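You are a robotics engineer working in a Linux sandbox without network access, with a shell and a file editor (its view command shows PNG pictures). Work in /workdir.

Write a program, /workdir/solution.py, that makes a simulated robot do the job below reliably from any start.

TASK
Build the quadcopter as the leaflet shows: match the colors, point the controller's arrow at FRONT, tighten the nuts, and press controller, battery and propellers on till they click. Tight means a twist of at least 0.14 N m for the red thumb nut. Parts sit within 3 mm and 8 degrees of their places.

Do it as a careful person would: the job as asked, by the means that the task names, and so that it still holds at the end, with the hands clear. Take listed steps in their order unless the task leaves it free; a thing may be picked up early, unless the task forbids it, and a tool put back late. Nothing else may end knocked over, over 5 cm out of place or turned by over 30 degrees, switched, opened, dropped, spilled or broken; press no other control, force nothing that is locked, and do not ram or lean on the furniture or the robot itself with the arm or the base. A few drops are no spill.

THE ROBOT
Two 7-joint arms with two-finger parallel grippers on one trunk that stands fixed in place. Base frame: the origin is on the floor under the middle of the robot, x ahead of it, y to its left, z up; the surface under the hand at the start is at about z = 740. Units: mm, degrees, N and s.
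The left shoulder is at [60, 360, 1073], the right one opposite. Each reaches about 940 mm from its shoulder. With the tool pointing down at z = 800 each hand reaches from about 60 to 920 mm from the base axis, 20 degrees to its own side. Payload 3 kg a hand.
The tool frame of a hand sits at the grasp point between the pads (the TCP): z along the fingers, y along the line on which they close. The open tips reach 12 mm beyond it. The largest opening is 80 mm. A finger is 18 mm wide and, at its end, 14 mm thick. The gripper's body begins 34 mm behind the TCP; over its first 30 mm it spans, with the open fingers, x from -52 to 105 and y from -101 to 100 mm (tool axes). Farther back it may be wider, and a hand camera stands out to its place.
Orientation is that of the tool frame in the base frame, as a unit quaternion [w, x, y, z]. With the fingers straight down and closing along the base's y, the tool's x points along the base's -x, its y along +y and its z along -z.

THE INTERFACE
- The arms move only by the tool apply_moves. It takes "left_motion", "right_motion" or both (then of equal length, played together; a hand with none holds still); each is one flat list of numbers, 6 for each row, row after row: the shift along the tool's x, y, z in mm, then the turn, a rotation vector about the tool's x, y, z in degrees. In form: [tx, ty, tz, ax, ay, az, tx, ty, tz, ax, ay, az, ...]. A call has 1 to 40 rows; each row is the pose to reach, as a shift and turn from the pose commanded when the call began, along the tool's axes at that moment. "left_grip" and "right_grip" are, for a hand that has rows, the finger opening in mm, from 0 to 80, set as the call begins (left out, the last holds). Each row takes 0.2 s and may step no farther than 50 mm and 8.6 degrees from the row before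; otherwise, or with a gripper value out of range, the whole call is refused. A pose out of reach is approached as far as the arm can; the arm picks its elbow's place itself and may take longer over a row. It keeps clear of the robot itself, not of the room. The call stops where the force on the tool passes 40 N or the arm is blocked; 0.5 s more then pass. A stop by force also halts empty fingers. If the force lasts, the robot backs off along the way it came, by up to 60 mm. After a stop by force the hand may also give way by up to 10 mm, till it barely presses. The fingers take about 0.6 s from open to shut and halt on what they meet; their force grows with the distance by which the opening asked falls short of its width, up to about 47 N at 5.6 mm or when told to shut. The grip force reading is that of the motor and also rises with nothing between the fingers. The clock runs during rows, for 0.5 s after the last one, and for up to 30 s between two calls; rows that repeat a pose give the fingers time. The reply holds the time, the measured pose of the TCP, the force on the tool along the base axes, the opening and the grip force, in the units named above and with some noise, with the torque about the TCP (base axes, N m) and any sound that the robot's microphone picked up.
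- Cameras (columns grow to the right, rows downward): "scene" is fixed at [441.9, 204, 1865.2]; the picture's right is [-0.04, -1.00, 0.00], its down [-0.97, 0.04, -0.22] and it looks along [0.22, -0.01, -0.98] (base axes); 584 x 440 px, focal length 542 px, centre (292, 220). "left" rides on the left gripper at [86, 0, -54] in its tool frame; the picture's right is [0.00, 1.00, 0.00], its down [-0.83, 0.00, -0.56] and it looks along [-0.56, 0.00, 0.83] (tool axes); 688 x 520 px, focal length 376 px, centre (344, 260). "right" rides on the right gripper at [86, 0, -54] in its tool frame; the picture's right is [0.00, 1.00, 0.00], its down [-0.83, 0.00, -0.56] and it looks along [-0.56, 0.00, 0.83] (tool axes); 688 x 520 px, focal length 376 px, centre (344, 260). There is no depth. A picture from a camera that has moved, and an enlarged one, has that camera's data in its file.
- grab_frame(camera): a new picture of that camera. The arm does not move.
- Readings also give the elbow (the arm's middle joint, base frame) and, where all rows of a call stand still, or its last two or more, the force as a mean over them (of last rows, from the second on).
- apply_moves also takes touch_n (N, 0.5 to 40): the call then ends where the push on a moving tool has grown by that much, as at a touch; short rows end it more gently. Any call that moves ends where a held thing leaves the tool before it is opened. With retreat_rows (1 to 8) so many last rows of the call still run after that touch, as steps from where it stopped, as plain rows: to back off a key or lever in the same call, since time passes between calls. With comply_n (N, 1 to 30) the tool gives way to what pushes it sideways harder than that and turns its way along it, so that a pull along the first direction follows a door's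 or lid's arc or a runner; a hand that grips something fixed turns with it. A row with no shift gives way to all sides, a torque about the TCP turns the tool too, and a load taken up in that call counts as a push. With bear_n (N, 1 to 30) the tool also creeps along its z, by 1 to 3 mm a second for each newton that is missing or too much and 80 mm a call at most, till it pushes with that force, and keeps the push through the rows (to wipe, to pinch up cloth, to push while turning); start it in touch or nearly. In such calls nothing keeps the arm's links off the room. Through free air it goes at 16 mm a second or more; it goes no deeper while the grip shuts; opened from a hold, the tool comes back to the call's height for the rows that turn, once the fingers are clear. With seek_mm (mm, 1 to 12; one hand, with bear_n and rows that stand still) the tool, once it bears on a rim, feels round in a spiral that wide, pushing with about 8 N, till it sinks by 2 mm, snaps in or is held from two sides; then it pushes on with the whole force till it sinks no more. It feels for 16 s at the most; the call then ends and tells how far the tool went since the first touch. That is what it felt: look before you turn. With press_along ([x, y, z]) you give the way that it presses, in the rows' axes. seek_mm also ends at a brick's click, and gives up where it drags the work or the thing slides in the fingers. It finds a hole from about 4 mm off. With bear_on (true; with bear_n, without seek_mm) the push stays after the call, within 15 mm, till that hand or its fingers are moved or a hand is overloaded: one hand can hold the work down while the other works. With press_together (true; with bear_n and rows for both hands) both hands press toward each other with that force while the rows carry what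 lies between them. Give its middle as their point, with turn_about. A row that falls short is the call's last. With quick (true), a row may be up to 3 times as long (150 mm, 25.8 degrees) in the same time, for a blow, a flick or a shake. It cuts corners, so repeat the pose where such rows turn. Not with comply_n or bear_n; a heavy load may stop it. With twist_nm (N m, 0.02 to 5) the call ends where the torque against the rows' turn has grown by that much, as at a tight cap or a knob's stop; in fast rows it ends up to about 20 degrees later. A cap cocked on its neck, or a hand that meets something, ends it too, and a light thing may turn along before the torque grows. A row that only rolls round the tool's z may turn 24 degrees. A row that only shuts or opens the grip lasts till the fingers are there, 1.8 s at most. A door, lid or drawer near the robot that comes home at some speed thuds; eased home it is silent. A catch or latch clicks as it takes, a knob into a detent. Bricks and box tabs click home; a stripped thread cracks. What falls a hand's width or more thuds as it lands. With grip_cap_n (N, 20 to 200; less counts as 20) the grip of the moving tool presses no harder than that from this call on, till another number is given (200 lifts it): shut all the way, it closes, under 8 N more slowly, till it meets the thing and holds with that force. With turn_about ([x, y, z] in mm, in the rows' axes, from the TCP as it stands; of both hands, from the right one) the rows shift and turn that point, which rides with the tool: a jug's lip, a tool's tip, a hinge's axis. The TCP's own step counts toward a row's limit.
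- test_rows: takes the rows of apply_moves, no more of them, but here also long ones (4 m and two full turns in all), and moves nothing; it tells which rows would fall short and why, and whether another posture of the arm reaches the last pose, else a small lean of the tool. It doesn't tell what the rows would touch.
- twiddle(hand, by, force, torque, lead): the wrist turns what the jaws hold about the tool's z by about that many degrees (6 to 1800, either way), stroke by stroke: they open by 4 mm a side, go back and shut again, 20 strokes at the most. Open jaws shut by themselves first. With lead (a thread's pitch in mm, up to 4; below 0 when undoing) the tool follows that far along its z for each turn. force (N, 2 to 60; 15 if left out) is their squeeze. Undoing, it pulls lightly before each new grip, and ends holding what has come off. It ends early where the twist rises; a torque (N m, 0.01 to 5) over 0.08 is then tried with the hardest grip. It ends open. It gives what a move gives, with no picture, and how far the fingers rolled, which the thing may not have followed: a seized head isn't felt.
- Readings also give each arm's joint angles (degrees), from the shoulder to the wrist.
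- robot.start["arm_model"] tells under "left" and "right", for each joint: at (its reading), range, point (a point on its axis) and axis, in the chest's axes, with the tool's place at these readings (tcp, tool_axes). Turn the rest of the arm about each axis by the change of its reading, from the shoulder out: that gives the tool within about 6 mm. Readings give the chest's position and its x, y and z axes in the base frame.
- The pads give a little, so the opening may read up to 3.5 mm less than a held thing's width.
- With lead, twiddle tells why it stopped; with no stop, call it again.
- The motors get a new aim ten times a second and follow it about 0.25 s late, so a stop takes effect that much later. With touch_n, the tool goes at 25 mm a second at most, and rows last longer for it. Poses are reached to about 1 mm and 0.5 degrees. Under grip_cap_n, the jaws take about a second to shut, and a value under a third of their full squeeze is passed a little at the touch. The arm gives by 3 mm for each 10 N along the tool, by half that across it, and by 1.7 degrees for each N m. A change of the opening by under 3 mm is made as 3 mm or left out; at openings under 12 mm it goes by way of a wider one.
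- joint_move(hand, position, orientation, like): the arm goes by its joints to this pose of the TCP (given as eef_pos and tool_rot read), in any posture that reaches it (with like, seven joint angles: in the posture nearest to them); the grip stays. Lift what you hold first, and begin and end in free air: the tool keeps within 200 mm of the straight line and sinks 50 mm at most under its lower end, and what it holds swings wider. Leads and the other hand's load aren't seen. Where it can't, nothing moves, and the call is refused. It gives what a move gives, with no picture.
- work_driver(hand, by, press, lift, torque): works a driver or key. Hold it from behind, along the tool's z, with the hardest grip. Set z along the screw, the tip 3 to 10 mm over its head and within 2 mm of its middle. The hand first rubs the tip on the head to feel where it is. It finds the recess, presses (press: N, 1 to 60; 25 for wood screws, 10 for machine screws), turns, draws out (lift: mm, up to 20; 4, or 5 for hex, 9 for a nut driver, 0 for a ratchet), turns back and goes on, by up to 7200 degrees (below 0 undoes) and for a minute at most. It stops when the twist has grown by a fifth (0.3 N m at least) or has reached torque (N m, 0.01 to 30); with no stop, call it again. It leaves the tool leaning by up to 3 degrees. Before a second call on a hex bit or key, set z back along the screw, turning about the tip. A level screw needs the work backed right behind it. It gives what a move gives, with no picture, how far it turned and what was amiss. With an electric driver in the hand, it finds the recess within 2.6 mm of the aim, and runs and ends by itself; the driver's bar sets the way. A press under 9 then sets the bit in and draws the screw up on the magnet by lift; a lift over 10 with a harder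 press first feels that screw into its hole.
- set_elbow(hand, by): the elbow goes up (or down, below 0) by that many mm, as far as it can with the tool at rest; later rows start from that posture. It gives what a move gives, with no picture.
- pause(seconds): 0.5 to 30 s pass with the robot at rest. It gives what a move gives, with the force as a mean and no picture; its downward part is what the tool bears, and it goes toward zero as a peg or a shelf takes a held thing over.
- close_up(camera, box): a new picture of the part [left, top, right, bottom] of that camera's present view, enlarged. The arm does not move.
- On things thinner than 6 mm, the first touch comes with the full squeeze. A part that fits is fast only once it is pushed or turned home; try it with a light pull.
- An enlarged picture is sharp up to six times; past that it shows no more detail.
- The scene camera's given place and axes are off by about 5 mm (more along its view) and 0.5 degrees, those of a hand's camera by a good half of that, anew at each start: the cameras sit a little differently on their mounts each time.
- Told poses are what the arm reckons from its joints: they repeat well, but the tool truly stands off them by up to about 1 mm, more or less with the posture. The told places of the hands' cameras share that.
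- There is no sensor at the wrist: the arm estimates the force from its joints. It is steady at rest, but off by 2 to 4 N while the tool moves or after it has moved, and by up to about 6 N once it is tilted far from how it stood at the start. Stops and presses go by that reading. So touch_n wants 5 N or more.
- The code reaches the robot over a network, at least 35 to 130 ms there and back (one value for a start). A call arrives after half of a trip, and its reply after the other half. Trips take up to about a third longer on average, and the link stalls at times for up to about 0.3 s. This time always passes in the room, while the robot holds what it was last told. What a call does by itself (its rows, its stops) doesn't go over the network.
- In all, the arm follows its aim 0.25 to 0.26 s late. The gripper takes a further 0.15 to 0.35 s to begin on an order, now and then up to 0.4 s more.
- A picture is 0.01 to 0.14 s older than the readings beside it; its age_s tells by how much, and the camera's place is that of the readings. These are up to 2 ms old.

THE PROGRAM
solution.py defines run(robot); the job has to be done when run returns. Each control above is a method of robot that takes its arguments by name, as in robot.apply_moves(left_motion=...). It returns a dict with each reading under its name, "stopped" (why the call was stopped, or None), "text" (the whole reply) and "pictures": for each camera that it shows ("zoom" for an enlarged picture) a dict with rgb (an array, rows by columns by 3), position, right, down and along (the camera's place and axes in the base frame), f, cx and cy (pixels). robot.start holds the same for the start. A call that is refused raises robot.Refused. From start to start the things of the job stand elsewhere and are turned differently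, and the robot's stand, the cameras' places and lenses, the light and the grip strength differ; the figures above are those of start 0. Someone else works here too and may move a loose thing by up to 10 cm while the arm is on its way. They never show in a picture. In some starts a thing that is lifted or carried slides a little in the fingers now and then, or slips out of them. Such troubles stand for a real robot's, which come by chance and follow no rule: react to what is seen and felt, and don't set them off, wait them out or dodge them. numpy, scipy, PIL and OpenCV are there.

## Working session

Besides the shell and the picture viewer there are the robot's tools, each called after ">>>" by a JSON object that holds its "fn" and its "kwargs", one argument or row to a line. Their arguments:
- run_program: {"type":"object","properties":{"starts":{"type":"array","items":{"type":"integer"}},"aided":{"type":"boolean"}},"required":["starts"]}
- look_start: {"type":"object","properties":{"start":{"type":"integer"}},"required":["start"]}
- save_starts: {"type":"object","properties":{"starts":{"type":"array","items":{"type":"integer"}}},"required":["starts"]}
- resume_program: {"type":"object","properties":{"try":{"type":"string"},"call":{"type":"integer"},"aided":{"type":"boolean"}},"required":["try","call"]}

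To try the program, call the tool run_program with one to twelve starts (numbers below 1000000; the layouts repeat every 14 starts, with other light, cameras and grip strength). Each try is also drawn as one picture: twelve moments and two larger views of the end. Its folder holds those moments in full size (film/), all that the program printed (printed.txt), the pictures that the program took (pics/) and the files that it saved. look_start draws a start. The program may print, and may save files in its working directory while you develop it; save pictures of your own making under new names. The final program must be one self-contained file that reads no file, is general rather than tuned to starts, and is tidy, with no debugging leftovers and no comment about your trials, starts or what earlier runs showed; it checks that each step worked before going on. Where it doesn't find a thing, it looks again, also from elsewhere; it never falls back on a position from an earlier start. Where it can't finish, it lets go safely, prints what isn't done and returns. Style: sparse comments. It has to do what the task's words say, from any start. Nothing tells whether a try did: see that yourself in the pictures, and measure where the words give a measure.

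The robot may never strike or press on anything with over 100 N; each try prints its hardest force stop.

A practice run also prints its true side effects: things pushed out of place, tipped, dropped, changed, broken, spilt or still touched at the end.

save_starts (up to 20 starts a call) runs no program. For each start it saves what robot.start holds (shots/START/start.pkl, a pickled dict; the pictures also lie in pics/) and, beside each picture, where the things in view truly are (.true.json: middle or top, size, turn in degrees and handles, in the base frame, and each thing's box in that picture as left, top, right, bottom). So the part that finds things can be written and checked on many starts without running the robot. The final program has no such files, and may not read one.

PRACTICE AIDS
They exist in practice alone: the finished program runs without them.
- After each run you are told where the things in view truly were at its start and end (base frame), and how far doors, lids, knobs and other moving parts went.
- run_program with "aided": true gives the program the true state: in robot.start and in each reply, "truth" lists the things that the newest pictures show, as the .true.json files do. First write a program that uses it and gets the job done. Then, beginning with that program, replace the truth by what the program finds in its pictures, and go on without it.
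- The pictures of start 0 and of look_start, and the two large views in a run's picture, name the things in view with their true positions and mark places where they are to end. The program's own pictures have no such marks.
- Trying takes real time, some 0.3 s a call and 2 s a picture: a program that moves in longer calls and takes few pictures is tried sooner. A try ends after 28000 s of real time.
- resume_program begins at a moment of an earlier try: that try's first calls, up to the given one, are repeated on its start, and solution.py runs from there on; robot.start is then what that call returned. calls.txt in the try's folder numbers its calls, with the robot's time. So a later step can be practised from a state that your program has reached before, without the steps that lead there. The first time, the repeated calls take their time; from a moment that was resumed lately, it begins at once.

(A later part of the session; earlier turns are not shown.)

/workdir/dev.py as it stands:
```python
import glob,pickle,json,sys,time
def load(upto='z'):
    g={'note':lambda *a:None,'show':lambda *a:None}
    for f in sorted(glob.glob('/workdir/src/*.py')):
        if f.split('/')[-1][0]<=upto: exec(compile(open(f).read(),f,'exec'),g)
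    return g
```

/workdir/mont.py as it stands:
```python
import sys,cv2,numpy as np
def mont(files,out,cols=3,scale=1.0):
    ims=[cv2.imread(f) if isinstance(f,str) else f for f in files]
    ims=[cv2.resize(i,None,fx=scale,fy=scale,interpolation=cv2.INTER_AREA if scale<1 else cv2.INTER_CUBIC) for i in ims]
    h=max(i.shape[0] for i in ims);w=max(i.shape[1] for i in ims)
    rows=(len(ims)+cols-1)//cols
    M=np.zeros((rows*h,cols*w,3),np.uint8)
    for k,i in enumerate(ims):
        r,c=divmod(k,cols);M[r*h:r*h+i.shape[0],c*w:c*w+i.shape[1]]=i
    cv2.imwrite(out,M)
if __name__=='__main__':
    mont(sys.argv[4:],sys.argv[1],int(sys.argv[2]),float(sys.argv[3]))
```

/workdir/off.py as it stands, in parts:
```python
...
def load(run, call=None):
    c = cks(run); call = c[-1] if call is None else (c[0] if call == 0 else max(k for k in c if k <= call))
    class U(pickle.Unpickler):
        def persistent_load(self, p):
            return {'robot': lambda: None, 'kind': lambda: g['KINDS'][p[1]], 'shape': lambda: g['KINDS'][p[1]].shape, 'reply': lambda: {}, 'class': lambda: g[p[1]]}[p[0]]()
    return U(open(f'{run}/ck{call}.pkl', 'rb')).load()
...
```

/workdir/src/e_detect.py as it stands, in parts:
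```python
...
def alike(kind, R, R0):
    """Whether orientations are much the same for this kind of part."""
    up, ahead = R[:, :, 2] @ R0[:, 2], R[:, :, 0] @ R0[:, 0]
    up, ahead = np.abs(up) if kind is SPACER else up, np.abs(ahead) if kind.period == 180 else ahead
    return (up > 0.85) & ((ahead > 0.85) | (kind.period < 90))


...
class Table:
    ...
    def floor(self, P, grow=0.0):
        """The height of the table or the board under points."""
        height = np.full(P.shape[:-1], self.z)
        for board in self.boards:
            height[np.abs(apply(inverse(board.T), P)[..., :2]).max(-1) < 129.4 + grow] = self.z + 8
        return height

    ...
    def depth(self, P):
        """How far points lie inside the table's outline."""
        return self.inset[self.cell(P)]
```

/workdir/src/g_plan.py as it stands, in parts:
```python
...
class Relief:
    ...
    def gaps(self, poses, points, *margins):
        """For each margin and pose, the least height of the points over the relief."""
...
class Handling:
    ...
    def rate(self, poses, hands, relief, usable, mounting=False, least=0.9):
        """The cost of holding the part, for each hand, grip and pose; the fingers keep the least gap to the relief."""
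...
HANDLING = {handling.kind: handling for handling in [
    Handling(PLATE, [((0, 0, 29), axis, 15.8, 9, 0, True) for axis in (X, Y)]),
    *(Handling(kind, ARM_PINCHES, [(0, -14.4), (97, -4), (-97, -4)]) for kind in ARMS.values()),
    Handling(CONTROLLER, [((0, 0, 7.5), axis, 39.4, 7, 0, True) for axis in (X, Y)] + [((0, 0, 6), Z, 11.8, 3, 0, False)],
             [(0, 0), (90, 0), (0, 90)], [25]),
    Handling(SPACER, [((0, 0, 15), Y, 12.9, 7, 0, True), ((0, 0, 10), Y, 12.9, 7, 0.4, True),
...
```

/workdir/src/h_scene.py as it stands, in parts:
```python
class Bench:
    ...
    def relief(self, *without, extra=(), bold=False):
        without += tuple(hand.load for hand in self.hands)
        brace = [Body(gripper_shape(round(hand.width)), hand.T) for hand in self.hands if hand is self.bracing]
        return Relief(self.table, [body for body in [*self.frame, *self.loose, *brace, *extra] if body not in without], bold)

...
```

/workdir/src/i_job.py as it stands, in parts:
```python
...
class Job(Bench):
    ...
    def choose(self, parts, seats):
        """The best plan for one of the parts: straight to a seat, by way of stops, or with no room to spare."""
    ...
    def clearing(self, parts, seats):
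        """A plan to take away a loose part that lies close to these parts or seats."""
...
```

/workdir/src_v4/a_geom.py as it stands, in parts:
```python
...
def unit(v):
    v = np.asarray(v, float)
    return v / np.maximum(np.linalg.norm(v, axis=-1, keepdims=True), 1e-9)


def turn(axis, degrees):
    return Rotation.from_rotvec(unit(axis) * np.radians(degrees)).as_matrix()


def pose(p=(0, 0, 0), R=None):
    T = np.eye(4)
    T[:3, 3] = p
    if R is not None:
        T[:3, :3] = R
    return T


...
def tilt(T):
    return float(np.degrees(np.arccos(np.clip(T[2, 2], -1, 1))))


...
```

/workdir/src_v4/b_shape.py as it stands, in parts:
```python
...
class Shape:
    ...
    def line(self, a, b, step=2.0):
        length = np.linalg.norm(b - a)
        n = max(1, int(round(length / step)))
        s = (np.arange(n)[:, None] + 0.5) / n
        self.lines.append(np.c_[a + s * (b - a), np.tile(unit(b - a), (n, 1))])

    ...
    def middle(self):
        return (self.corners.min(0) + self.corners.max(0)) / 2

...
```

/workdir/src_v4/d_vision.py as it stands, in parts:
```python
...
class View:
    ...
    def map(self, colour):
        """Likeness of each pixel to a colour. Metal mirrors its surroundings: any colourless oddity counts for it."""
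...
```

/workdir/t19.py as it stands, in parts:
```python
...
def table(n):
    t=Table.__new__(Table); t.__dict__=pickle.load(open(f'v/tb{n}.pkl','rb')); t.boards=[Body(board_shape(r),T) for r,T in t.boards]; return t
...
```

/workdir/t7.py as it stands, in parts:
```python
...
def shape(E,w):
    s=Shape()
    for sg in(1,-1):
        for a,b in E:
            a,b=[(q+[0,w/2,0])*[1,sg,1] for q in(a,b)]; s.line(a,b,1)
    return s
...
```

```bash
cd /workdir && awk '$1>=926 && $1<=950' runs/028_start73/trace.txt | cut -c1-230; awk '$1>=803 && $1<=810' runs/028_start83/trace.txt | cut -c1-230; python3 mont.py v/a.png 2 1 runs/028_start73/s0946_drift.jpg runs/028_start83/s0807_drift.jpg
```

```text
926 1537.0 test_rows {'left_motion': '19rows'}
927 1542.4 apply_moves {'left_motion': '20rows', 'left_grip': 80.0} -> [663.0, 39.8, 872.1] yaw 71.6 lean [ 0.2 -0. ] w 80.0 F [0.5, -0.2, 0.6] q [30, 37, -2, 96, 2, 48, 98] 
928 1543.5 pause {'seconds': 0.5}
929 1543.5 test_rows {'left_motion': '6rows'}
930 1543.5 grab_frame {'camera': 'left'}
931 1544.8 apply_moves {'left_motion': '1rows'} -> [662.9, 39.6, 872.1] yaw 63.8 lean [ 0.2 -0.1] w 80.0 F [0.8, 0.6, -0.4] q [29, 37, -1, 96, 1, 48, 91] 
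932 1545.6 apply_moves {'left_motion': '1rows'} -> [663.0, 39.9, 872.2] yaw 55.9 lean [ 0.2 -0.1] w 80.0 F [1.0, 0.6, -0.2] q [28, 37, 0, 96, 0, 48, 84] 
933 1546.4 apply_moves {'left_motion': '1rows'} -> [663.2, 40.0, 872.3] yaw 48.0 lean [ 0.2 -0.2] w 80.0 F [0.3, -0.2, 0.3] q [26, 37, 2, 96, -2, 48, 77] 
934 1547.1 apply_moves {'left_motion': '1rows'} -> [663.1, 39.8, 872.5] yaw 39.5 lean [ 0.2 -0.2] w 80.0 F [1.3, 0.6, -0.2] q [25, 37, 3, 96, -3, 48, 69] 
935 1547.9 apply_moves {'left_motion': '1rows'} -> [663.1, 39.7, 872.5] yaw 31.9 lean [ 0.2 -0.2] w 80.0 F [0.7, -0.9, 0.5] q [24, 37, 4, 96, -4, 48, 62] 
936 1548.6 apply_moves {'left_motion': '1rows'} -> [663.5, 40.2, 872.6] yaw 23.8 lean [ 0.2 -0.2] w 80.0 F [1.1, 0.8, -0.2] q [21, 37, 8, 96, -7, 48, 56] 
937 1549.5 apply_moves {'left_motion': '1rows'} -> [663.4, 39.9, 872.1] yaw 15.6 lean [-0.2  0.1] w 80.0 F [1.7, -1.0, 0.6] q [20, 37, 9, 96, -7, 48, 48] 
938 1550.4 apply_moves {'left_motion': '1rows'} -> [663.4, 40.0, 872.1] yaw 7.9 lean [-0.3 -0. ] w 80.0 F [1.0, -0.3, 0.2] q [19, 37, 11, 96, -8, 48, 41] 
939 1553.0 apply_moves {'left_motion': '10rows', 'left_grip': 32.0} -> [663.9, 40.9, 847.5] yaw 71.9 lean [ 0.4 -0.1] w 31.6 F [2.2, -0.4, -0.5] q [30, 39, -2, 95, 1, 46, 99] 
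940 1555.5 apply_moves {'left_motion': '10rows', 'touch_n': 7.0} -> [664.6, 39.5, 816.8] yaw 71.8 lean [-0.1  0.1] w 31.6 F [1.2, 0.9, 0.4] q [29, 43, -2, 94, 2, 43, 99] 
941 1560.0 apply_moves {'left_motion': '14rows', 'left_grip': 0.0} -> [664.6, 40.8, 817.5] yaw 150.5 lean [0.4 0. ] w 20.8 F [3.0, -1.0, -3.3] q [-10, 56, 47, 92, -48, 55, -156] 
942 1563.6 apply_moves {'left_motion': '14rows', 'left_grip': 32.0} -> [664.6, 40.2, 819.2] yaw 72.3 lean [-0.1  0.1] w 31.8 F [0.2, 0.2, -0.5] q [30, 42, -2, 95, 2, 43, 99] 
943 1563.6 grab_frame {'camera': 'left'}
944 1567.7 apply_moves {'left_motion': '14rows', 'left_grip': 0.0} -> [664.6, 40.6, 818.1] yaw 149.4 lean [-0.1 -0.1] w 21.2 F [0.9, 0.8, 3.1] q [-10, 56, 47, 92, -48, 54, -157] 
945 1572.2 apply_moves {'left_motion': '14rows', 'left_grip': 32.0} -> [664.2, 40.4, 813.9] yaw 72.3 lean [-0.2  0. ] w 32.2 F [0.7, 0.5, 0.2] q [29, 43, -1, 95, 2, 42, 99] 
946 1572.2 grab_frame {'camera': 'left'}
947 1575.2 apply_moves {'left_motion': '14rows', 'left_grip': 0.0} -> [665.1, 40.0, 819.1] yaw -45.6 lean [-0.1 -0.2] w 0.0 F [1.1, 0.2, -1.0] q [11, 45, 20, 94, -20, 45, -6] stopped in row 8 (left hand): the held thing left the t
948 1576.3 pause {'seconds': 0.5}
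949 1577.4 apply_moves {'left_motion': '1rows', 'left_grip': 11.0} -> [665.1, 40.0, 819.2] yaw -45.6 lean [-0.1 -0.2] w 11.0 F [1.1, 0.3, -1.0] q [11, 44, 20, 94, -20, 45, -6] 
950 1579.0 apply_moves {'left_motion': '5rows'} -> [664.8, 39.3, 875.0] yaw -45.6 lean [-0.1 -0.2] w 11.0 F [0.5, -0.1, 0.6] q [10, 39, 21, 95, -18, 49, -7] 
803 1348.2 apply_moves {'left_motion': '14rows', 'left_grip': 32.0} -> [674.1, 43.1, 820.3] yaw 72.5 lean [-0.1  0.1] w 31.8 F [-0.1, -0.4, -1.6] q [22, 44, 6, 93, -6, 44, 103] 
804 1348.2 grab_frame {'camera': 'left'}
805 1352.2 apply_moves {'left_motion': '14rows', 'left_grip': 0.0} -> [674.5, 43.0, 818.7] yaw 149.5 lean [-0.  -0.1] w 21.0 F [-2.9, -1.0, 3.8] q [-13, 60, 52, 89, -53, 58, -156] 
806 1357.1 apply_moves {'left_motion': '14rows', 'left_grip': 32.0} -> [675.5, 44.4, 815.0] yaw 72.0 lean [-0.   0.3] w 31.9 F [1.2, 0.8, -0.2] q [23, 44, 5, 92, -5, 44, 102] 
807 1357.1 grab_frame {'camera': 'left'}
808 1359.7 apply_moves {'left_motion': '14rows', 'left_grip': 0.0} -> [678.2, 41.6, 817.6] yaw -18.3 lean [ 0.4 -0.5] w 0.0 F [0.8, 0.6, 0.2] q [9, 47, 21, 91, -22, 46, 22] stopped in row 7 (left hand): the held thing left the too
809 1360.8 pause {'seconds': 0.5}
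810 1361.8 apply_moves {'left_motion': '1rows', 'left_grip': 11.0} -> [678.1, 41.6, 817.7] yaw -18.4 lean [ 0.4 -0.4] w 10.9 F [0.6, 0.3, -0.1] q [9, 47, 21, 91, -22, 46, 22] 
```

View /workdir/v/a.png

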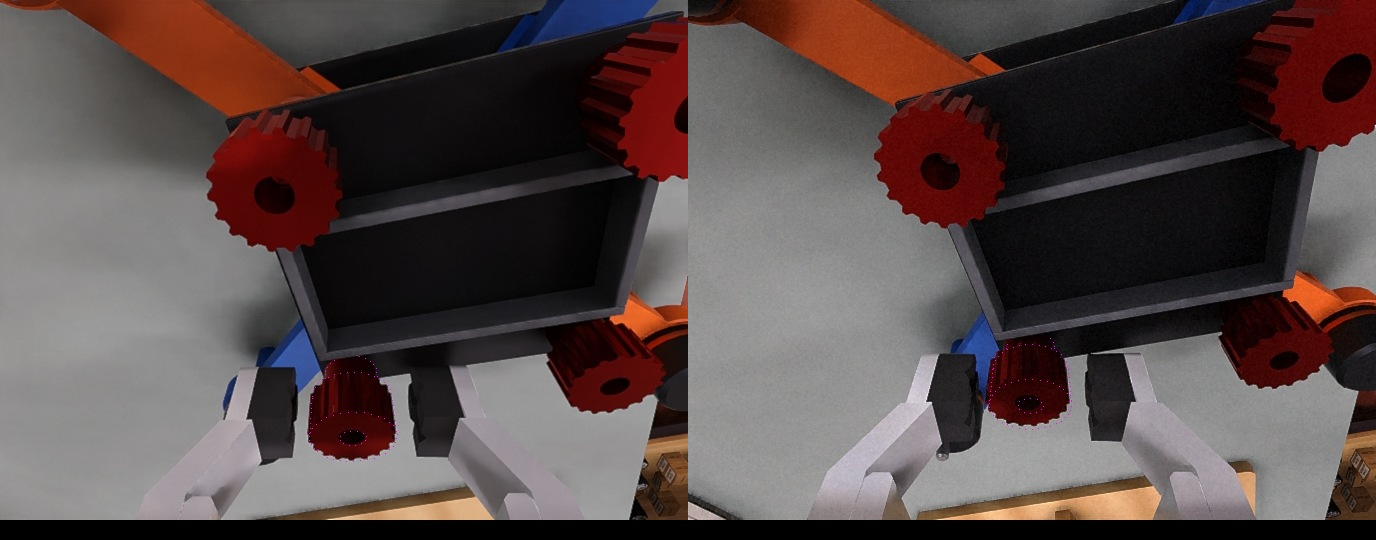

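```bash
cd /workdir && awk '$1>=225 && $1<=246' runs/028_start73/trace.txt | cut -c1-230; ls runs/028_start73/ck* | tr '\n' ' '; cat > t38.py <<'E'
import off, numpy as np
g = off.g
job = off.load('runs/028_start73', 219)
print(job.plate.T[:3, 3], g['heading'](job.plate.T[:, 0]))
for s in job.steps[0]: print(s.kind.name, s.done, s.T[:3, 3], g['heading'](s.T[:, 0]))
seats = [s for s in job.steps[0] if s.part is None]
parts = [p for p in job.loose if any(s.kind is p.kind for s in seats)]
plan = job.choose(parts, seats)
T = plan.goal @ plan.grip
print(T[:3, 3], g['leaning'](T[:3, :3]))
E
python3 t38.py
```

```text
225 390.6 grab_frame {'camera': 'right'}
226 392.0 apply_moves {'right_motion': '3rows', 'right_grip': 27.8} -> [602.3, 141.5, 806.2] yaw -29.6 lean [-3.7 -5.9] w 27.4 F [0.7, 0.2, -0.5] q [43, 52, 1, 78, -10, 48, 80] 
227 395.2 apply_moves {'right_motion': '13rows', 'touch_n': 7.0} -> [602.6, 141.0, 761.3] yaw -30.1 lean [-3.1 -5.7] w 27.4 F [-0.3, 1.3, -0.2] q [43, 58, 1, 77, -10, 44, 81] 
228 396.3 apply_moves {'right_motion': '1rows', 'right_grip': 0.0} -> [602.6, 141.0, 761.2] yaw -30.1 lean [-3.1 -5.7] w 17.2 F [-0.4, 1.1, -0.2] q [43, 58, 1, 77, -10, 44, 81] 
229 397.7 apply_moves {'right_motion': '4rows'} -> [602.7, 141.2, 782.8] yaw -30.1 lean [-3.1 -5.7] w 17.2 F [0.1, -0.1, -0.5] q [43, 55, 1, 78, -10, 46, 80] 
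230 397.7 grab_frame {'camera': 'right'}
231 397.7 test_rows {'right_motion': '30rows'}
232 404.7 apply_moves {'right_motion': '31rows'} -> [640.4, -580.3, 1040.3] yaw -0.2 lean [-0.1  0. ] w 17.2 F [-0.3, 0.5, 0.7] q [-9, 14, -13, 105, 4, 61, -23] 
233 404.7 test_rows {'left_motion': '22rows'}
234 410.0 apply_moves {'left_motion': '23rows', 'left_grip': 80.0} -> [593.7, 312.4, 947.1] yaw -79.1 lean [-35.6  -2.9] w 80.0 F [-0.7, 0.7, 0.5] q [8, 10, -12, 128, 49, 54, -117] 
235 410.0 test_rows {'right_motion': '28rows'}
236 416.5 apply_moves {'right_motion': '29rows'} -> [576.7, 68.2, 907.4] yaw 133.9 lean [-5.4 -5.4] w 17.2 F [-1.3, 0.6, -0.1] q [24, 33, 19, 98, -23, 52, -78] 
237 417.6 pause {'seconds': 0.5}
238 418.6 pause {'seconds': 0.5}
239 419.7 pause {'seconds': 0.5}
240 419.7 grab_frame {'camera': 'right'}
241 419.7 test_rows {'left_motion': '22rows'}
242 425.0 apply_moves {'left_motion': '23rows'} -> [639.4, 579.8, 1039.2] yaw -0.1 lean [-0.1  0. ] w 80.0 F [0.6, 0.7, 0.2] q [10, 16, -34, 105, 10, 62, -28] 
243 425.0 test_rows {'right_motion': '35rows'}
244 433.0 apply_moves {'right_motion': '36rows'} -> [602.1, 142.3, 862.9] yaw -29.7 lean [-3.2 -5.5] w 17.2 F [0.7, 0.2, -0.3] q [49, 47, -6, 80, -2, 52, 76] 
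245 433.0 test_rows {'right_motion': '1rows'}
246 433.0 grab_frame {'camera': 'right'}
runs/028_start73/ck102.pkl runs/028_start73/ck1077.pkl runs/028_start73/ck1083.pkl runs/028_start73/ck1132.pkl runs/028_start73/ck1164.pkl runs/028_start73/ck1193.pkl runs/028_start73/ck1223.pkl runs/028_start73/ck1256.pkl runs/028_start73/ck134.pkl runs/028_start73/ck153.pkl runs/028_start73/ck160.pkl runs/028_start73/ck189.pkl runs/028_start73/ck211.pkl runs/028_start73/ck218.pkl runs/028_start73/ck253.pkl runs/028_start73/ck283.pkl runs/028_start73/ck31.pkl runs/028_start73/ck318.pkl runs/028_start73/ck324.pkl runs/028_start73/ck349.pkl runs/028_start73/ck380.pkl runs/028_start73/ck40.pkl runs/028_start73/ck411.pkl runs/028_start73/ck441.pkl runs/028_start73/ck467.pkl runs/028_start73/ck497.pkl runs/028_start73/ck524.pkl runs/028_start73/ck556.pkl runs/028_start73/ck58.pkl runs/028_start73/ck584.pkl runs/028_start73/ck610.pkl runs/028_start73/ck637.pkl runs/028_start73/ck65.pkl runs/028_start73/ck662.pkl runs/028_start73/ck73.pkl runs/028_start73/ck735.pkl runs/028_start73/ck742.pkl runs/028_start73/ck834.pkl runs/028_start73/ck841.pkl runs/028_start73/ck912.pkl runs/028_start73/ck918.pkl runs/028_start73/ck954.pkl runs/028_start73/ck983.pkl [631.92  15.13 739.26] -0.9047610402783747
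blue arm True [714.51  95.16 739.12] 44.09523793982018
orange arm False [551.9   97.72 739.2 ] 134.0952726251372
blue arm True [549.33 -64.89 739.4 ] -135.90476206017982
orange arm True [711.95 -67.46 739.32] -45.90472737486283
[580.78  67.97 771.19] (array([-0.1 , -0.09,  0.  ]), 134.0997005186343)
```

```bash
cd /workdir && sed -n 108,116p runs/028_start74/dev.txt | cut -c1-200; echo; sed -n 90,100p runs/028_start77/dev.txt | cut -c1-200; echo; sed -n 157,170p runs/028_start71/dev.txt | cut -c1-200; ls runs/028_start74/s04* runs/028_start77/s02[78]* runs/028_start71/s04[34]* | tr '\n' ' '
```

```text
[399 740s 1134 c127]   reg [0.78, 0.88] [0.76, 0.73] [ 0.6 -0.2  0.1  0.2  0.1 -0. ]
[399 740s 1134 c127]   check 0.75 [-0.  -0.2  1.1] 1.0
[400 742s 1139 c130] plan spacer left 0.8 True [674. 469. 758.] 0 12.9 tilts 0 0
[404 750s 1146 c131]   pick spacer 0.81 [ 0.8  2.  -0.  -0.   0.  -0. ]
[407 756s 1150 c131]   grip 0.0 12.9 [ 0.7  0.3 -0.1 -0.1 -0.2  0.1]
[407 756s 1150 c131] TROUBLE the spacer is not in the fingers as it should be
[438 793s 1187 c132]   reg [0.77, 0.71] [] [ 1.9  3.4  0.2  0.2 -0.3  0.3]
[438 793s 1210 c155] survey [('blue pro', 0.72, 177), ('nut', 0.61, 0), ('nut', 0.6, 0), ('nut', 0.52, 178), ('blue pro', 0.76, 179), ('orange p', 0.55, 0)] []
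[439 818s 1229 c158] plan spacer left 0.8 True [659. 416. 758.] 0 12.9 tilts 0 0

[273 451s 776 c97]   reg [0.72, 0.88] [0.86, 0.75] [ 1.2 -1.2  0.4 -0.1 -0.1 -0.1]
[273 451s 776 c97]   check 0.81 [-0.1  0.1  1.3] 0.8
[274 453s 781 c102] plan spacer left 0.8 True [692. 398. 749.] 0 12.9 tilts 0 0
[278 461s 788 c102]   pick spacer 0.87 [-0.7 -0.3  0.1 -0.  -0.   0. ]
[281 467s 797 c102]   grip 0.0 12.9 [-0.1 -0.5  0.2  0.1 -0.2  0.3]
[281 467s 797 c102] TROUBLE the spacer is not in the fingers as it should be
[313 521s 854 c103]   reg [0.75, 0.72] [] [ 0.2 -0.6  0.8  0.2  0.1  0. ]
[313 521s 881 c128] survey [('orange p', 0.77, 90)] []
[321 562s 911 c129] examine spacer [561. 301. 749.] [(array([562., 301., 749.]), 0.96, 0)]
[322 564s 916 c132] plan spacer left 0.8 True [680. 211. 757.] 0 12.9 tilts 0 0
[330 584s 930 c132]   pick spacer 0.91 [-0.2 -0.3  0.  -0.   0.  -0. ]

[431 642s 1117 c116]   reg [0.76, 0.83] [0.78, 0.76] [-0.6  0.  -0.2  0.1  0.2  0. ]
[431 642s 1117 c116]   check 0.79 [0.1 0.1 5.8] 0.2
[432 645s 1120 c117] plan nut right 0.0 True [ 680. -402.  758.] 0 21.5 tilts 0 0
[436 656s 1130 c117]    said ['left hand out of reach, approached as far as the arm can: row 1']
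[438 656s 1131 c117]   pick nut 0.75 [-0.7 -0.6 -0.  -0.  -0.   0. ]
[441 662s 1140 c117] TROUBLE the fingers met something on their way to the nut
[472 715s 1195 c119]   reg [0.74, 0.73] [] [ 0.9 -0.4  0.7  0.1 -0.1  0. ]
[472 715s 1197 c121] survey [] []
[473 720s 1201 c122] plan nut right 0.0 True [ 676. -433.  758.] 0 21.5 tilts 0 0
[477 732s 1210 c122]    said ['left hand out of reach, approached as far as the arm can: row 1']
[479 732s 1211 c122]   pick nut 0.75 [ 0.3 -0.4 -0.   0.  -0.  -0. ]
[482 739s 1216 c122]   grip 21.0 21.5 [-0.4  0.2  0.7 -0.2  0.3 -0.1]
[484 740s 1219 c122]   holds 0.63 [ 0.7 -0.2 -0.7 -0.  -0.3 -0. ]
[492 764s 1253 c122]    said ['left hand out of reach, approached as far as the arm can: row 1']
runs/028_start71/s0431_reg.jpg runs/028_start71/s0438_pick.jpg runs/028_start74/s0404_pick.jpg runs/028_start74/s0438_reg.jpg runs/028_start74/s0438_survey.jpg runs/028_start74/s0444_pick.jpg runs/028_start74/s0449_holds.jpg runs/028_start74/s0458_reg.jpg runs/028_start74/s0462_reg.jpg runs/028_start74/s0470_reg.jpg runs/028_start74/s0478_pick.jpg runs/028_start74/s0483_holds.jpg runs/028_start74/s0487_reg.jpg runs/028_start74/s0491_reg.jpg runs/028_start74/s0499_reg.jpg runs/028_start77/s0273_reg.jpg runs/028_start77/s0278_pick.jpg 
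```

```bash
cd /workdir && for d in runs/02[0-8]_*; do [ -f $d/trace.txt ] && grep -H "left the t" $d/trace.txt | sed -E 's/runs\///; s/\/trace.txt//; s/apply_moves //; s/ yaw .* stopped in/ /' | cut -c1-150; done; echo; grep -H "has shifted\|slipped" runs/02[0-8]_*/dev.txt | sed -E 's/runs\///; s/\/dev.txt//' | cut -c1-120
```

```text
025_start29:154 242.4 {'left_motion': '19rows'} -> [736.6, 296.8, 870.5]  row 7 (left hand): the held thing left the tool; the commanded pose is now t
025_start45:763 1052.4 {'right_motion': '25rows'} -> [619.4, -257.3, 855.7]  row 6 (right hand): the held thing left the tool; the commanded pose is n
025_start49:562 703.7 {'right_motion': '16rows'} -> [644.3, -403.6, 804.7]  row 3 (right hand): the held thing left the tool; the commanded pose is no
025_start50:437 602.1 {'right_motion': '9rows'} -> [698.5, -100.0, 860.2]  row 4 (right hand): the held thing left the tool; the commanded pose is now
027_start56:838 1423.4 {'right_motion': '32rows'} -> [630.9, -174.1, 866.7]  row 6 (right hand): the held thing left the tool; the commanded pose is n
027_start62:664 1114.7 {'right_motion': '14rows', 'right_grip': 0.0} -> [598.2, 50.7, 818.4]  row 14 (right hand): the held thing left the tool; the c
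027_start62:784 1317.3 {'right_motion': '9rows', 'right_grip': 0.0} -> [610.4, 29.5, 816.4]  row 9 (right hand): the held thing left the tool; the com
027_start62:852 1445.8 {'right_motion': '9rows', 'right_grip': 0.0} -> [608.6, 44.5, 817.1]  row 9 (right hand): the held thing left the tool; the com
027_start65:51 98.8 {'left_motion': '20rows'} -> [705.9, 15.2, 800.8]  row 11 (left hand): the held thing left the tool; the commanded pose is now the
027_start65:814 1510.0 {'left_motion': '2rows'} -> [653.6, 499.0, 770.5]  row 2 (left hand): the held thing left the tool; the commanded pose is now t
027_start65:963 1834.3 {'left_motion': '30rows'} -> [655.8, 494.2, 778.3]  row 22 (left hand): the held thing left the tool; the commanded pose is now
027_start65:1187 2311.5 {'right_motion': '30rows'} -> [681.3, -193.9, 860.1]  row 10 (right hand): the held thing left the tool; the commanded pose is
027_start68:991 1711.5 {'right_motion': '17rows'} -> [792.9, -364.1, 859.7]  row 4 (right hand): the held thing left the tool; the commanded pose is n
028_start73:947 1575.2 {'left_motion': '14rows', 'left_grip': 0.0} -> [665.1, 40.0, 819.1]  row 8 (left hand): the held thing left the tool; the comma
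028_start80:487 747.7 {'right_motion': '29rows'} -> [668.2, -203.5, 818.9]  row 14 (right hand): the held thing left the tool; the commanded pose is n
028_start81:374 597.0 {'left_motion': '29rows'} -> [678.5, 243.7, 809.4]  row 9 (left hand): the held thing left the tool; the commanded pose is now t
028_start81:977 1692.1 {'right_motion': '31rows'} -> [687.7, -137.2, 862.4]  row 19 (right hand): the held thing left the tool; the commanded pose is 
028_start81:1201 2044.5 {'right_motion': '38rows'} -> [685.3, -398.5, 881.5]  row 13 (right hand): the held thing left the tool; the commanded pose is
028_start83:808 1359.7 {'left_motion': '14rows', 'left_grip': 0.0} -> [678.2, 41.6, 817.6]  row 7 (left hand): the held thing left the tool; the comma

021_start29:[370 572s 658 c72] TROUBLE the nut has shifted in the fingers
025_start29:[154 242s 316 c51] TROUBLE the orange arm slipped out of the fingers
025_start45:[763 1052s 1154 c156] TROUBLE the nut slipped out of the fingers
025_start49:[562 704s 822 c95] TROUBLE the nut slipped out of the fingers
025_start50:[437 602s 661 c79] TROUBLE the deck slipped out of the fingers
027_start56:[838 1423s 3817 c144] TROUBLE the battery slipped out of the fingers
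027_start63:[104 179s 341 c59] TROUBLE the orange arm has shifted in the fingers
027_start65:[51 99s 238 c49] TROUBLE the plate slipped out of the fingers
027_start65:[814 1510s 2117 c466] TROUBLE the spacer slipped out of the fingers
027_start65:[963 1834s 2556 c616] TROUBLE the spacer slipped out of the fingers
027_start65:[1187 2312s 3176 c782] TROUBLE the deck slipped out of the fingers
027_start68:[991 1712s 4215 c220] TROUBLE the blue propeller slipped out of the fingers
028_start80:[487 748s 1189 c124] TROUBLE the nut slipped out of the fingers
028_start81:[374 597s 1001 c131] TROUBLE the spacer slipped out of the fingers
028_start81:[977 1692s 4289 c232] TROUBLE the battery slipped out of the fingers
028_start81:[1201 2044s 4903 c296] TROUBLE the blue propeller slipped out of the fingers
```

```bash
cd /workdir && cat src/d_vision.py | sed -n 1,135p
```

```text
def ramp(v, zero, one):
    return np.clip((v - zero) / (one - zero), 0, 1)


def likeness(rgb, colour):
    """How well pixels, balanced so that the table is a grey of 150, match a colour; 0 to 1."""
    r, g, b = np.moveaxis(np.log(np.maximum(rgb, 0) + 10), -1, 0)
    light = rgb.max(-1)
    if colour == ORANGE:
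        return ramp(r - g, 0.42, 0.6) * ramp(g - b, 0.25, 0.45) * ramp(r - b, 0.85, 1.15) * ramp(r - g, 1.55, 1.3)
    if colour == BLUE:
        return ramp(b - g, 0.18, 0.35) * ramp(b - r, 0.4, 0.65)
    if colour == RED:
        glare = ramp(r - g, 0.3, 0.45) * ramp(np.abs(g - b), 0.17, 0.1) * ramp(light, 170, 210)
        return np.maximum(ramp(r - g, 0.95, 1.25) * ramp(g - b, 0.5, 0.3), glare)
    if colour == YELLOW:
        return ramp(g - b, 0.65, 0.9) * ramp(r - g, 0.55, 0.42) * ramp(r - g, -0.15, 0)
    if colour == GREEN:
        return ramp(g - r, 0.3, 0.55) * ramp(g - b, 0.18, 0.35)
    if colour == WOOD:
        return ramp(r - g, 0.1, 0.16) * ramp(r - g, 0.56, 0.46) * ramp(g - b, 0.16, 0.26) * ramp(g - b, 0.9, 0.7)
    chroma = np.maximum(np.maximum(r, g), b) - np.minimum(np.minimum(r, g), b)
    if colour == TABLE:
        return ramp(chroma, 0.11, 0.07) * ramp(light, 70, 90) * ramp(light, 190, 175)
    pale = ramp(chroma, 0.6, 0.35)
    return pale * {WHITE: ramp(light, 140, 165), BLACK: ramp(light, 125, 85)}.get(colour, 1)


class Body:
    def __init__(self, shape, T, kind=None):
        self.shape, self.T, self.kind = shape, T, kind
        self.quality, self.examined = 0.0, False

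    @property
    def middle(self):
        return apply(self.T, self.shape.middle)

    @property
    def cloud(self):
        return apply(self.T, self.shape.cloud)


class View:
    """A picture with its camera's pose T (axes right, down, along) and what blocks its sight."""

    def __init__(self, picture, T, tint, blockers=()):
        rgb = picture["rgb"].astype(np.float32)
        rgb = (rgb + 0.0075 * np.maximum(rgb - 170, 0) ** 2) * np.float32(tint)  # undoes the squeezed highlights
        few = rgb[::4, ::4].reshape(-1, 3)
        grey = few[(np.ptp(np.log(few + 10), axis=1) < 0.06) & (few[:, 1] > 0.75 * few.mean()), 1]
        self.rgb = rgb * np.float32(150 / (np.median(grey) if len(grey) > 0.1 * len(few) else 1.2 * few.mean()))
        self.T, self.f, self.blockers = T, picture["f"], list(blockers)
        self.centre = np.array([picture["cx"], picture["cy"]]) - 0.5
        self.size = np.array(self.rgb.shape[1::-1])
        self.maps = {}

    @property
    def eye(self):
        return self.T[:3, 3]

    def project(self, P):
        c = (np.asarray(P, float) - self.eye) @ self.T[:3, :3]
        return c[..., :2] / np.maximum(c[..., 2:], 1) * self.f + self.centre

    def rays(self, uv):
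        xy = (np.asarray(uv, float) - self.centre) / self.f
        return unit(np.concatenate([xy, np.ones_like(xy[..., :1])], -1)) @ self.T[:3, :3].T

    def ground(self, uv, z):
        d = self.rays(uv)
        return self.eye + d * (z - self.eye[2]) / np.minimum(d[..., 2:], -1e-3)

    def inside(self, uv, margin=0):
        return ((uv >= margin) & (uv <= self.size - 1 - margin)).all(-1)

    def square(self, mm):
        """A kernel about that wide on the table."""
        far = (self.eye[2] - 750) / max(-self.T[2, 2], 0.3)
        return np.ones((2 * int(mm / 2 * self.f / far + 0.5) + 1,) * 2, np.uint8)

    def map(self, colour):
        """Likeness of each pixel to a colour. Metal mirrors its surroundings: any colourless oddity counts for it."""
        if colour not in self.maps and colour == METAL:
            grey = np.clip(self.rgb[..., 1], 0, 255).astype(np.uint8)
            contrast = cv2.absdiff(grey, cv2.medianBlur(grey, min(len(self.square(34)), 199)))
            odd = np.maximum(1 - self.map(TABLE), ramp(contrast.astype(np.float32), 22, 38))
            self.maps[METAL] = cv2.morphologyEx(odd * self.map(GREY) * (1 - self.map(WOOD)), cv2.MORPH_CLOSE, self.square(3))
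        elif colour not in self.maps:
            self.maps[colour] = likeness(cv2.GaussianBlur(self.rgb, (0, 0), 0.7), colour)
        return self.maps[colour]

    def blocked(self):
        return self.cover(self.blockers, 2)

    def cover(self, solids, grow=0):
        """The pixels that (shape, pose) pairs cover."""
        mask = np.zeros(self.rgb.shape[:2], np.uint8)
        for shape, T in solids:
            for corners in shape.points:
                P = apply(T, corners)
                if ((P - self.eye) @ self.T[:3, 2]).min() > 10:
                    cv2.fillConvexPoly(mask, cv2.convexHull(np.rint(self.project(P)).astype(np.int32)), 1)
        return cv2.dilate(mask, np.ones((2 * grow + 1,) * 2, np.uint8)) > 0

    def pick(self, image, P):
        """The image's values where points show, and 0 outside it."""
        uv = self.project(P)
        i = np.clip(np.rint(uv), 0, self.size - 1).astype(int)
        return image[i[..., 1], i[..., 0]] * self.inside(uv)

    def sample(self, uv):
        rows = uv.reshape(len(uv), -1, 2).astype(np.float32)
        found = cv2.remap(self.rgb, rows, None, cv2.INTER_LINEAR, borderMode=cv2.BORDER_REPLICATE)
        return found.reshape(uv.shape[:-1] + (3,))


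class Contour:
    """The visible edge points of a body in a view, each with the evidence for an edge along its normal."""

    def __init__(self, body, view, scene, reach):
        self.body, self.view = body, view
        P, tangent = body.shape.edges(apply(inverse(body.T), view.eye))
        P, tangent = apply(body.T, P), tangent @ body.T[:3, :3].T
        uv = view.project(P)
        along = view.project(P + 0.1 * tangent) - uv
        span = np.linalg.norm(P - view.eye, axis=1)
        self.scale = view.f / np.median(span)
        i = np.flatnonzero(view.inside(uv, 4) & (np.linalg.norm(along, axis=1) > 0.025 * self.scale))
        solids = [(b.shape, b.T) for b in scene] + view.blockers
        i = i[cast(view.eye, unit(P[i] - view.eye), solids)[0] > span[i] - 0.6]
        along = unit(along[i])
        normal = np.c_[along[:, 1], -along[:, 0]]
        gap = max(2.0, 0.45 * self.scale)
        sides = cast(view.eye, view.rays(np.r_[uv[i] - gap * normal, uv[i] + gap * normal]), solids)[1].reshape(2, -1)
```

```bash
cd /workdir && cp -r src src_v5 && cat ed.py && cat t30.py && cat > t39.py <<'E'
"""t39.py RUN CALL KIND REST.. : drops a part at random places and plays the plans through"""
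import off, sys, time, numpy as np
g = off.g; G = type('G', (), g)
run, call, name = sys.argv[1], int(sys.argv[2]), sys.argv[3].replace('_', ' ')
rng = np.random.default_rng(1)
for rest in sys.argv[4:]:
    roll, pitch = map(float, rest.split(','))
    for trial in range(int(__import__('os').environ.get('N', 5))):
        job = off.load(run, call); job.shunned = []; job.detours = 0
        part = next(b for b in job.loose if b.kind.name == name)
        seats = [s for ss in job.steps for s in ss if s.kind is part.kind and s.part is None]
        for k in range(200):
            R = G.turn(G.Z, rng.uniform(0, 360)) @ G.turn(G.Y, pitch) @ G.turn(G.X, roll)
            P = np.r_[rng.uniform(570, 820), np.sign(part.middle[1]) * rng.uniform(90, 480), 0]
            T = G.pose(P - R @ part.shape.middle, R)
            T[2, 3] = job.table.floor(P) - (part.shape.corners @ R[2]).min()
            rel = job.relief(part)
            if rel.gaps(T[None], part.shape.cloud, 2)[0][0] > -1 and job.table.depth(P) > 15: break
        part.T = T; line = []; t = time.time()
        for hop in range(6):
            plan = job.choose([part], seats) or job.clearing([part], seats)
            if not plan: line.append('NONE'); break
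            line.append(f"{plan.part.kind.name[:6] if plan.part is not part else ''} {plan.hand.name[0]}{plan.cost:.0f} w{plan.width:.0f} {180 - G.tilt(plan.start @ plan.grip):.0f}>{180 - G.tilt(plan.goal @ plan.grip):.0f} t{G.tilt(plan.goal):.0f}")
            if plan.final: break
            body = plan.part; body.T = plan.goal
            H = G.HANDLING[body.kind]
            if all(abs((plan.goal[2, :3] @ S[2]) - 1) > 1e-3 for S0 in H.stands for S in [(G.pose(R=S0) @ tw)[:3, :3] for tw in H.twins]):
                up = plan.goal[:3, 2]; lean = G.unit(np.cross(up, G.Z)); S = H.stands[0]
                R = G.turn(lean, G.tilt(plan.goal) if G.tilt(plan.goal) < 90 else G.tilt(plan.goal) - 180) @ plan.goal[:3, :3]
                M = body.middle; body.T = G.pose(M - R @ body.shape.middle, R); body.T[2, 3] = job.table.floor(M) - (body.shape.corners @ R[2]).min()
        print(name, rest, P[:2].round(), ' | '.join(line), f'{time.time() - t:.0f}s', flush=True)
E
nproc; (N=4 python3 t39.py runs/028_start80 587 nut 180,0 68,0 90,0 > o1.txt 2>&1 &  N=4 python3 t39.py runs/028_start80 587 blue_propeller 180,7 90,0 > o2.txt 2>&1; wait); cat o1.txt o2.txt
```

```text
def sub(path, a, b):
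    path = path if '/' in path else [f for f in __import__('glob').glob('/workdir/src/*.py') if f.split('/')[-1].startswith(path + '_')][0]
    s = open(path).read(); assert s.count(a) == 1, (path, s.count(a), a); open(path, 'w').write(s.replace(a, b))
def between(path, a, b, new):
    """replaces from the start of a up to the start of b"""
    path = path if '/' in path else [f for f in __import__('glob').glob('/workdir/src/*.py') if f.split('/')[-1].startswith(path + '_')][0]
    s = open(path).read(); assert s.count(a) == 1, (path, s.count(a), a); i = s.index(a); j = s.index(b, i + 1) if b else len(s)
    open(path, 'w').write(s[:i] + new + s[j:])
"""all layouts: detect on saved survey, plan every part; prints only hard cases"""
import dev,sv,off,time,sys,pickle,os
g=off.g; globals().update({k:v for k,v in g.items() if not k.startswith('__')})
base=off.load('runs/025_start33',0); base.detours=0
for n in map(int,sys.argv[1:]):
    f=f'v/scene{n}.pkl'
    if not os.path.exists(f):
        V,tb=sv.setup(g,n); F=Finder(V,tb,[]); B=[b for k in KINDS for b in F.find(k,k.count)]
        tb.chart([v for v in V if v.tag=='survey'],B)
        pickle.dump(([(KINDS.index(b.kind),b.T,b.quality) for b in B],{k:v for k,v in tb.__dict__.items() if k!='boards'},[(b.T,len(b.shape.solids)>5) for b in tb.boards]),open(f,'wb'))
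    B,d,boards=pickle.load(open(f,'rb'))
    tb=Table.__new__(Table); tb.__dict__.update(d); tb.boards=[Body(board_shape(r),T) for T,r in boards]
    job=base; job.table=tb; job.loose=[]; job.built=[]
    for k,T,q in B:
        b=Body(KINDS[k].shape,T,KINDS[k]); b.quality=q; job.add([b])
    arms=[b for b in job.loose if b.kind in ARMS.values()]
    places,cost=building_sites(job.plate,job.hands,job.relief(job.plate),job.relief(job.plate,*arms)); job.plate.T=places[cost.argmin()]
    out=[f'{n}: site {cost.min():.1f} lacking {[k.name for k in KINDS if job.lacking(k)]}']
    steps=leaflet(job.plate)
    for seats in steps:
        for seat in seats:
            parts=[p for p in job.loose if p.kind is seat.kind]
            if not parts: continue
            t=time.time(); job.steps=steps; pl=job.choose(parts,[seat]); p=pl.part if pl else parts[0]
            if not pl: print(n,p.kind.name,p.middle.round(),'NONE'); off.why(job,p); c=job.clearing(parts,[seat]); print(c and (c.part.kind.name,c.cost,c.goal[:3,3]))
            elif pl.cost>4:
                G=inverse(pl.grip)
                print(n,p.kind.name,p.middle.round(),round(tilt(p.T)),f'cost {pl.cost:.1f} w{pl.width} tilt {180-tilt(pl.start@pl.grip):.0f}->{180-tilt(pl.goal@pl.grip):.0f} rest {tilt(pl.goal):.0f}',apply(G,p.shape.middle).round(1),f'{time.time()-t:.0f}s',flush=True)
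            p.T=seat.T; job.loose.remove(p); job.built.append(p); seat.part=p
    print(*out,flush=True)
2
nut 180,0 [ 808. -146.] NONE 25s
nut 180,0 [ 604. -247.] NONE 25s
nut 180,0 [ 691. -472.] NONE 25s
nut 180,0 [ 610. -468.] NONE 24s
nut 68,0 [ 599. -333.]  r7 w22 26>30 t15 |  r0 w22 0>0 t0 11s
nut 68,0 [ 618. -403.]  r5 w22 23>45 t0 |  r0 w22 0>0 t0 12s
nut 68,0 [ 590. -424.]  r4 w22 23>45 t0 |  r0 w22 0>0 t0 12s
nut 68,0 [ 608. -278.]  r7 w22 26>45 t0 |  r0 w22 0>0 t0 12s
nut 90,0 [ 762. -173.]  r12 w20 7>8 t90 |  r6 w22 45>30 t15 |  r0 w22 0>0 t0 23s
nut 90,0 [ 706. -167.]  r12 w20 15>0 t90 |  r6 w22 45>30 t15 |  r0 w22 0>0 t0 23s
nut 90,0 [ 602. -237.]  r7 w22 22>52 t15 |  r0 w22 0>0 t0 11s
nut 90,0 [ 695. -120.]  r12 w22 15>0 t90 |  r6 w22 45>30 t15 |  r0 w22 0>0 t0 22s
blue propeller 180,7 [ 808. -146.] NONE 17s
blue propeller 180,7 [ 604. -247.] NONE 39s
blue propeller 180,7 [ 610. -468.] NONE 16s
blue propeller 180,7 [ 599. -333.] batter r3 w34 0>0 t0 | NONE 38s
blue propeller 90,0 [ 618. -403.]  r9 w14 22>38 t30 |  r1 w14 0>0 t0 9s
blue propeller 90,0 [ 590. -424.]  r8 w14 15>45 t30 |  r1 w14 0>0 t0 8s
blue propeller 90,0 [ 602. -237.]  r9 w14 22>38 t30 |  r1 w14 0>0 t0 8s
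blue propeller 90,0 [ 695. -120.]  r16 w17 0>0 t90 |  r8 w14 15>45 t30 |  r1 w14 0>0 t0 17s
```

```bash
cd /workdir && cat > t40.py <<'E'
import off, sys, numpy as np
g = off.g; globals().update({k:v for k,v in g.items() if not k.startswith('__')})
job = off.load('runs/028_start80', 617)
part = job.loose[-1]
H = HANDLING[part.kind]; G, width, effort, _, firm = H.grips
here = job.relief(part, bold=True); there = job.relief(part)
take = H.rate(H.alike(part.T), job.hands, here, firm | True, least=0)
ok = np.isfinite(take).any((0, 2))
ang = 180 - np.degrees(np.arccos(-G[:, 2, 2]))
print('take angles', sorted(set(ang[ok].round())))
stops = list(H.stops(job.hands, there, ok | firm))
print(len(stops))
put = np.array([s[2] for s in stops]).min((0, 1)); print('put angles', sorted(set(ang[np.isfinite(put)].round())))
both = ok & np.isfinite(put); print(sorted(set(ang[both].round())))
for s in stops[:30]:
    p = s[2].min(0); print(round(tilt(s[0][0])), s[0][0][:3, 3].round(), ang[np.isfinite(p)].min(initial=999).round(), end='; ')
E
python3 t40.py
```

```text
take angles [np.float64(0.0), np.float64(8.0), np.float64(15.0), np.float64(22.0), np.float64(30.0), np.float64(38.0), np.float64(45.0), np.float64(52.0)]
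91
put angles [np.float64(45.0), np.float64(52.0), np.float64(60.0), np.float64(68.0), np.float64(75.0), np.float64(82.0), np.float64(90.0), np.float64(97.0), np.float64(98.0), np.float64(105.0), np.float64(112.0), np.float64(120.0), np.float64(128.0), np.float64(135.0), np.float64(142.0), np.float64(150.0), np.float64(158.0), np.float64(165.0), np.float64(172.0), np.float64(180.0)]
[]
0 [ 652. -561.  739.] 112.0; 90 [ 652. -551.  750.] 45.0; 90 [ 647. -552.  750.] 45.0; 90 [ 643. -556.  750.] 52.0; 90 [ 642. -561.  750.] 52.0; 90 [ 643. -566.  750.] 45.0; 90 [ 647. -570.  750.] 45.0; 90 [ 652. -571.  750.] 45.0; 90 [ 657. -570.  750.] 45.0; 90 [ 661. -566.  750.] 52.0; 90 [ 662. -561.  750.] 52.0; 90 [ 661. -556.  750.] 45.0; 90 [ 657. -552.  750.] 45.0; 0 [655. 483. 739.] 112.0; 90 [655. 493. 750.] 45.0; 90 [650. 492. 750.] 45.0; 90 [646. 488. 750.] 45.0; 90 [645. 483. 750.] 52.0; 90 [646. 478. 750.] 52.0; 90 [650. 474. 750.] 45.0; 90 [655. 473. 750.] 45.0; 90 [660. 474. 750.] 45.0; 90 [664. 478. 750.] 45.0; 90 [665. 483. 750.] 45.0; 90 [664. 488. 750.] 45.0; 90 [660. 492. 750.] 45.0; 0 [715. 528. 739.] 112.0; 90 [715. 538. 750.] 45.0; 90 [710. 537. 750.] 45.0; 90 [706. 533. 750.] 45.0; 
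```

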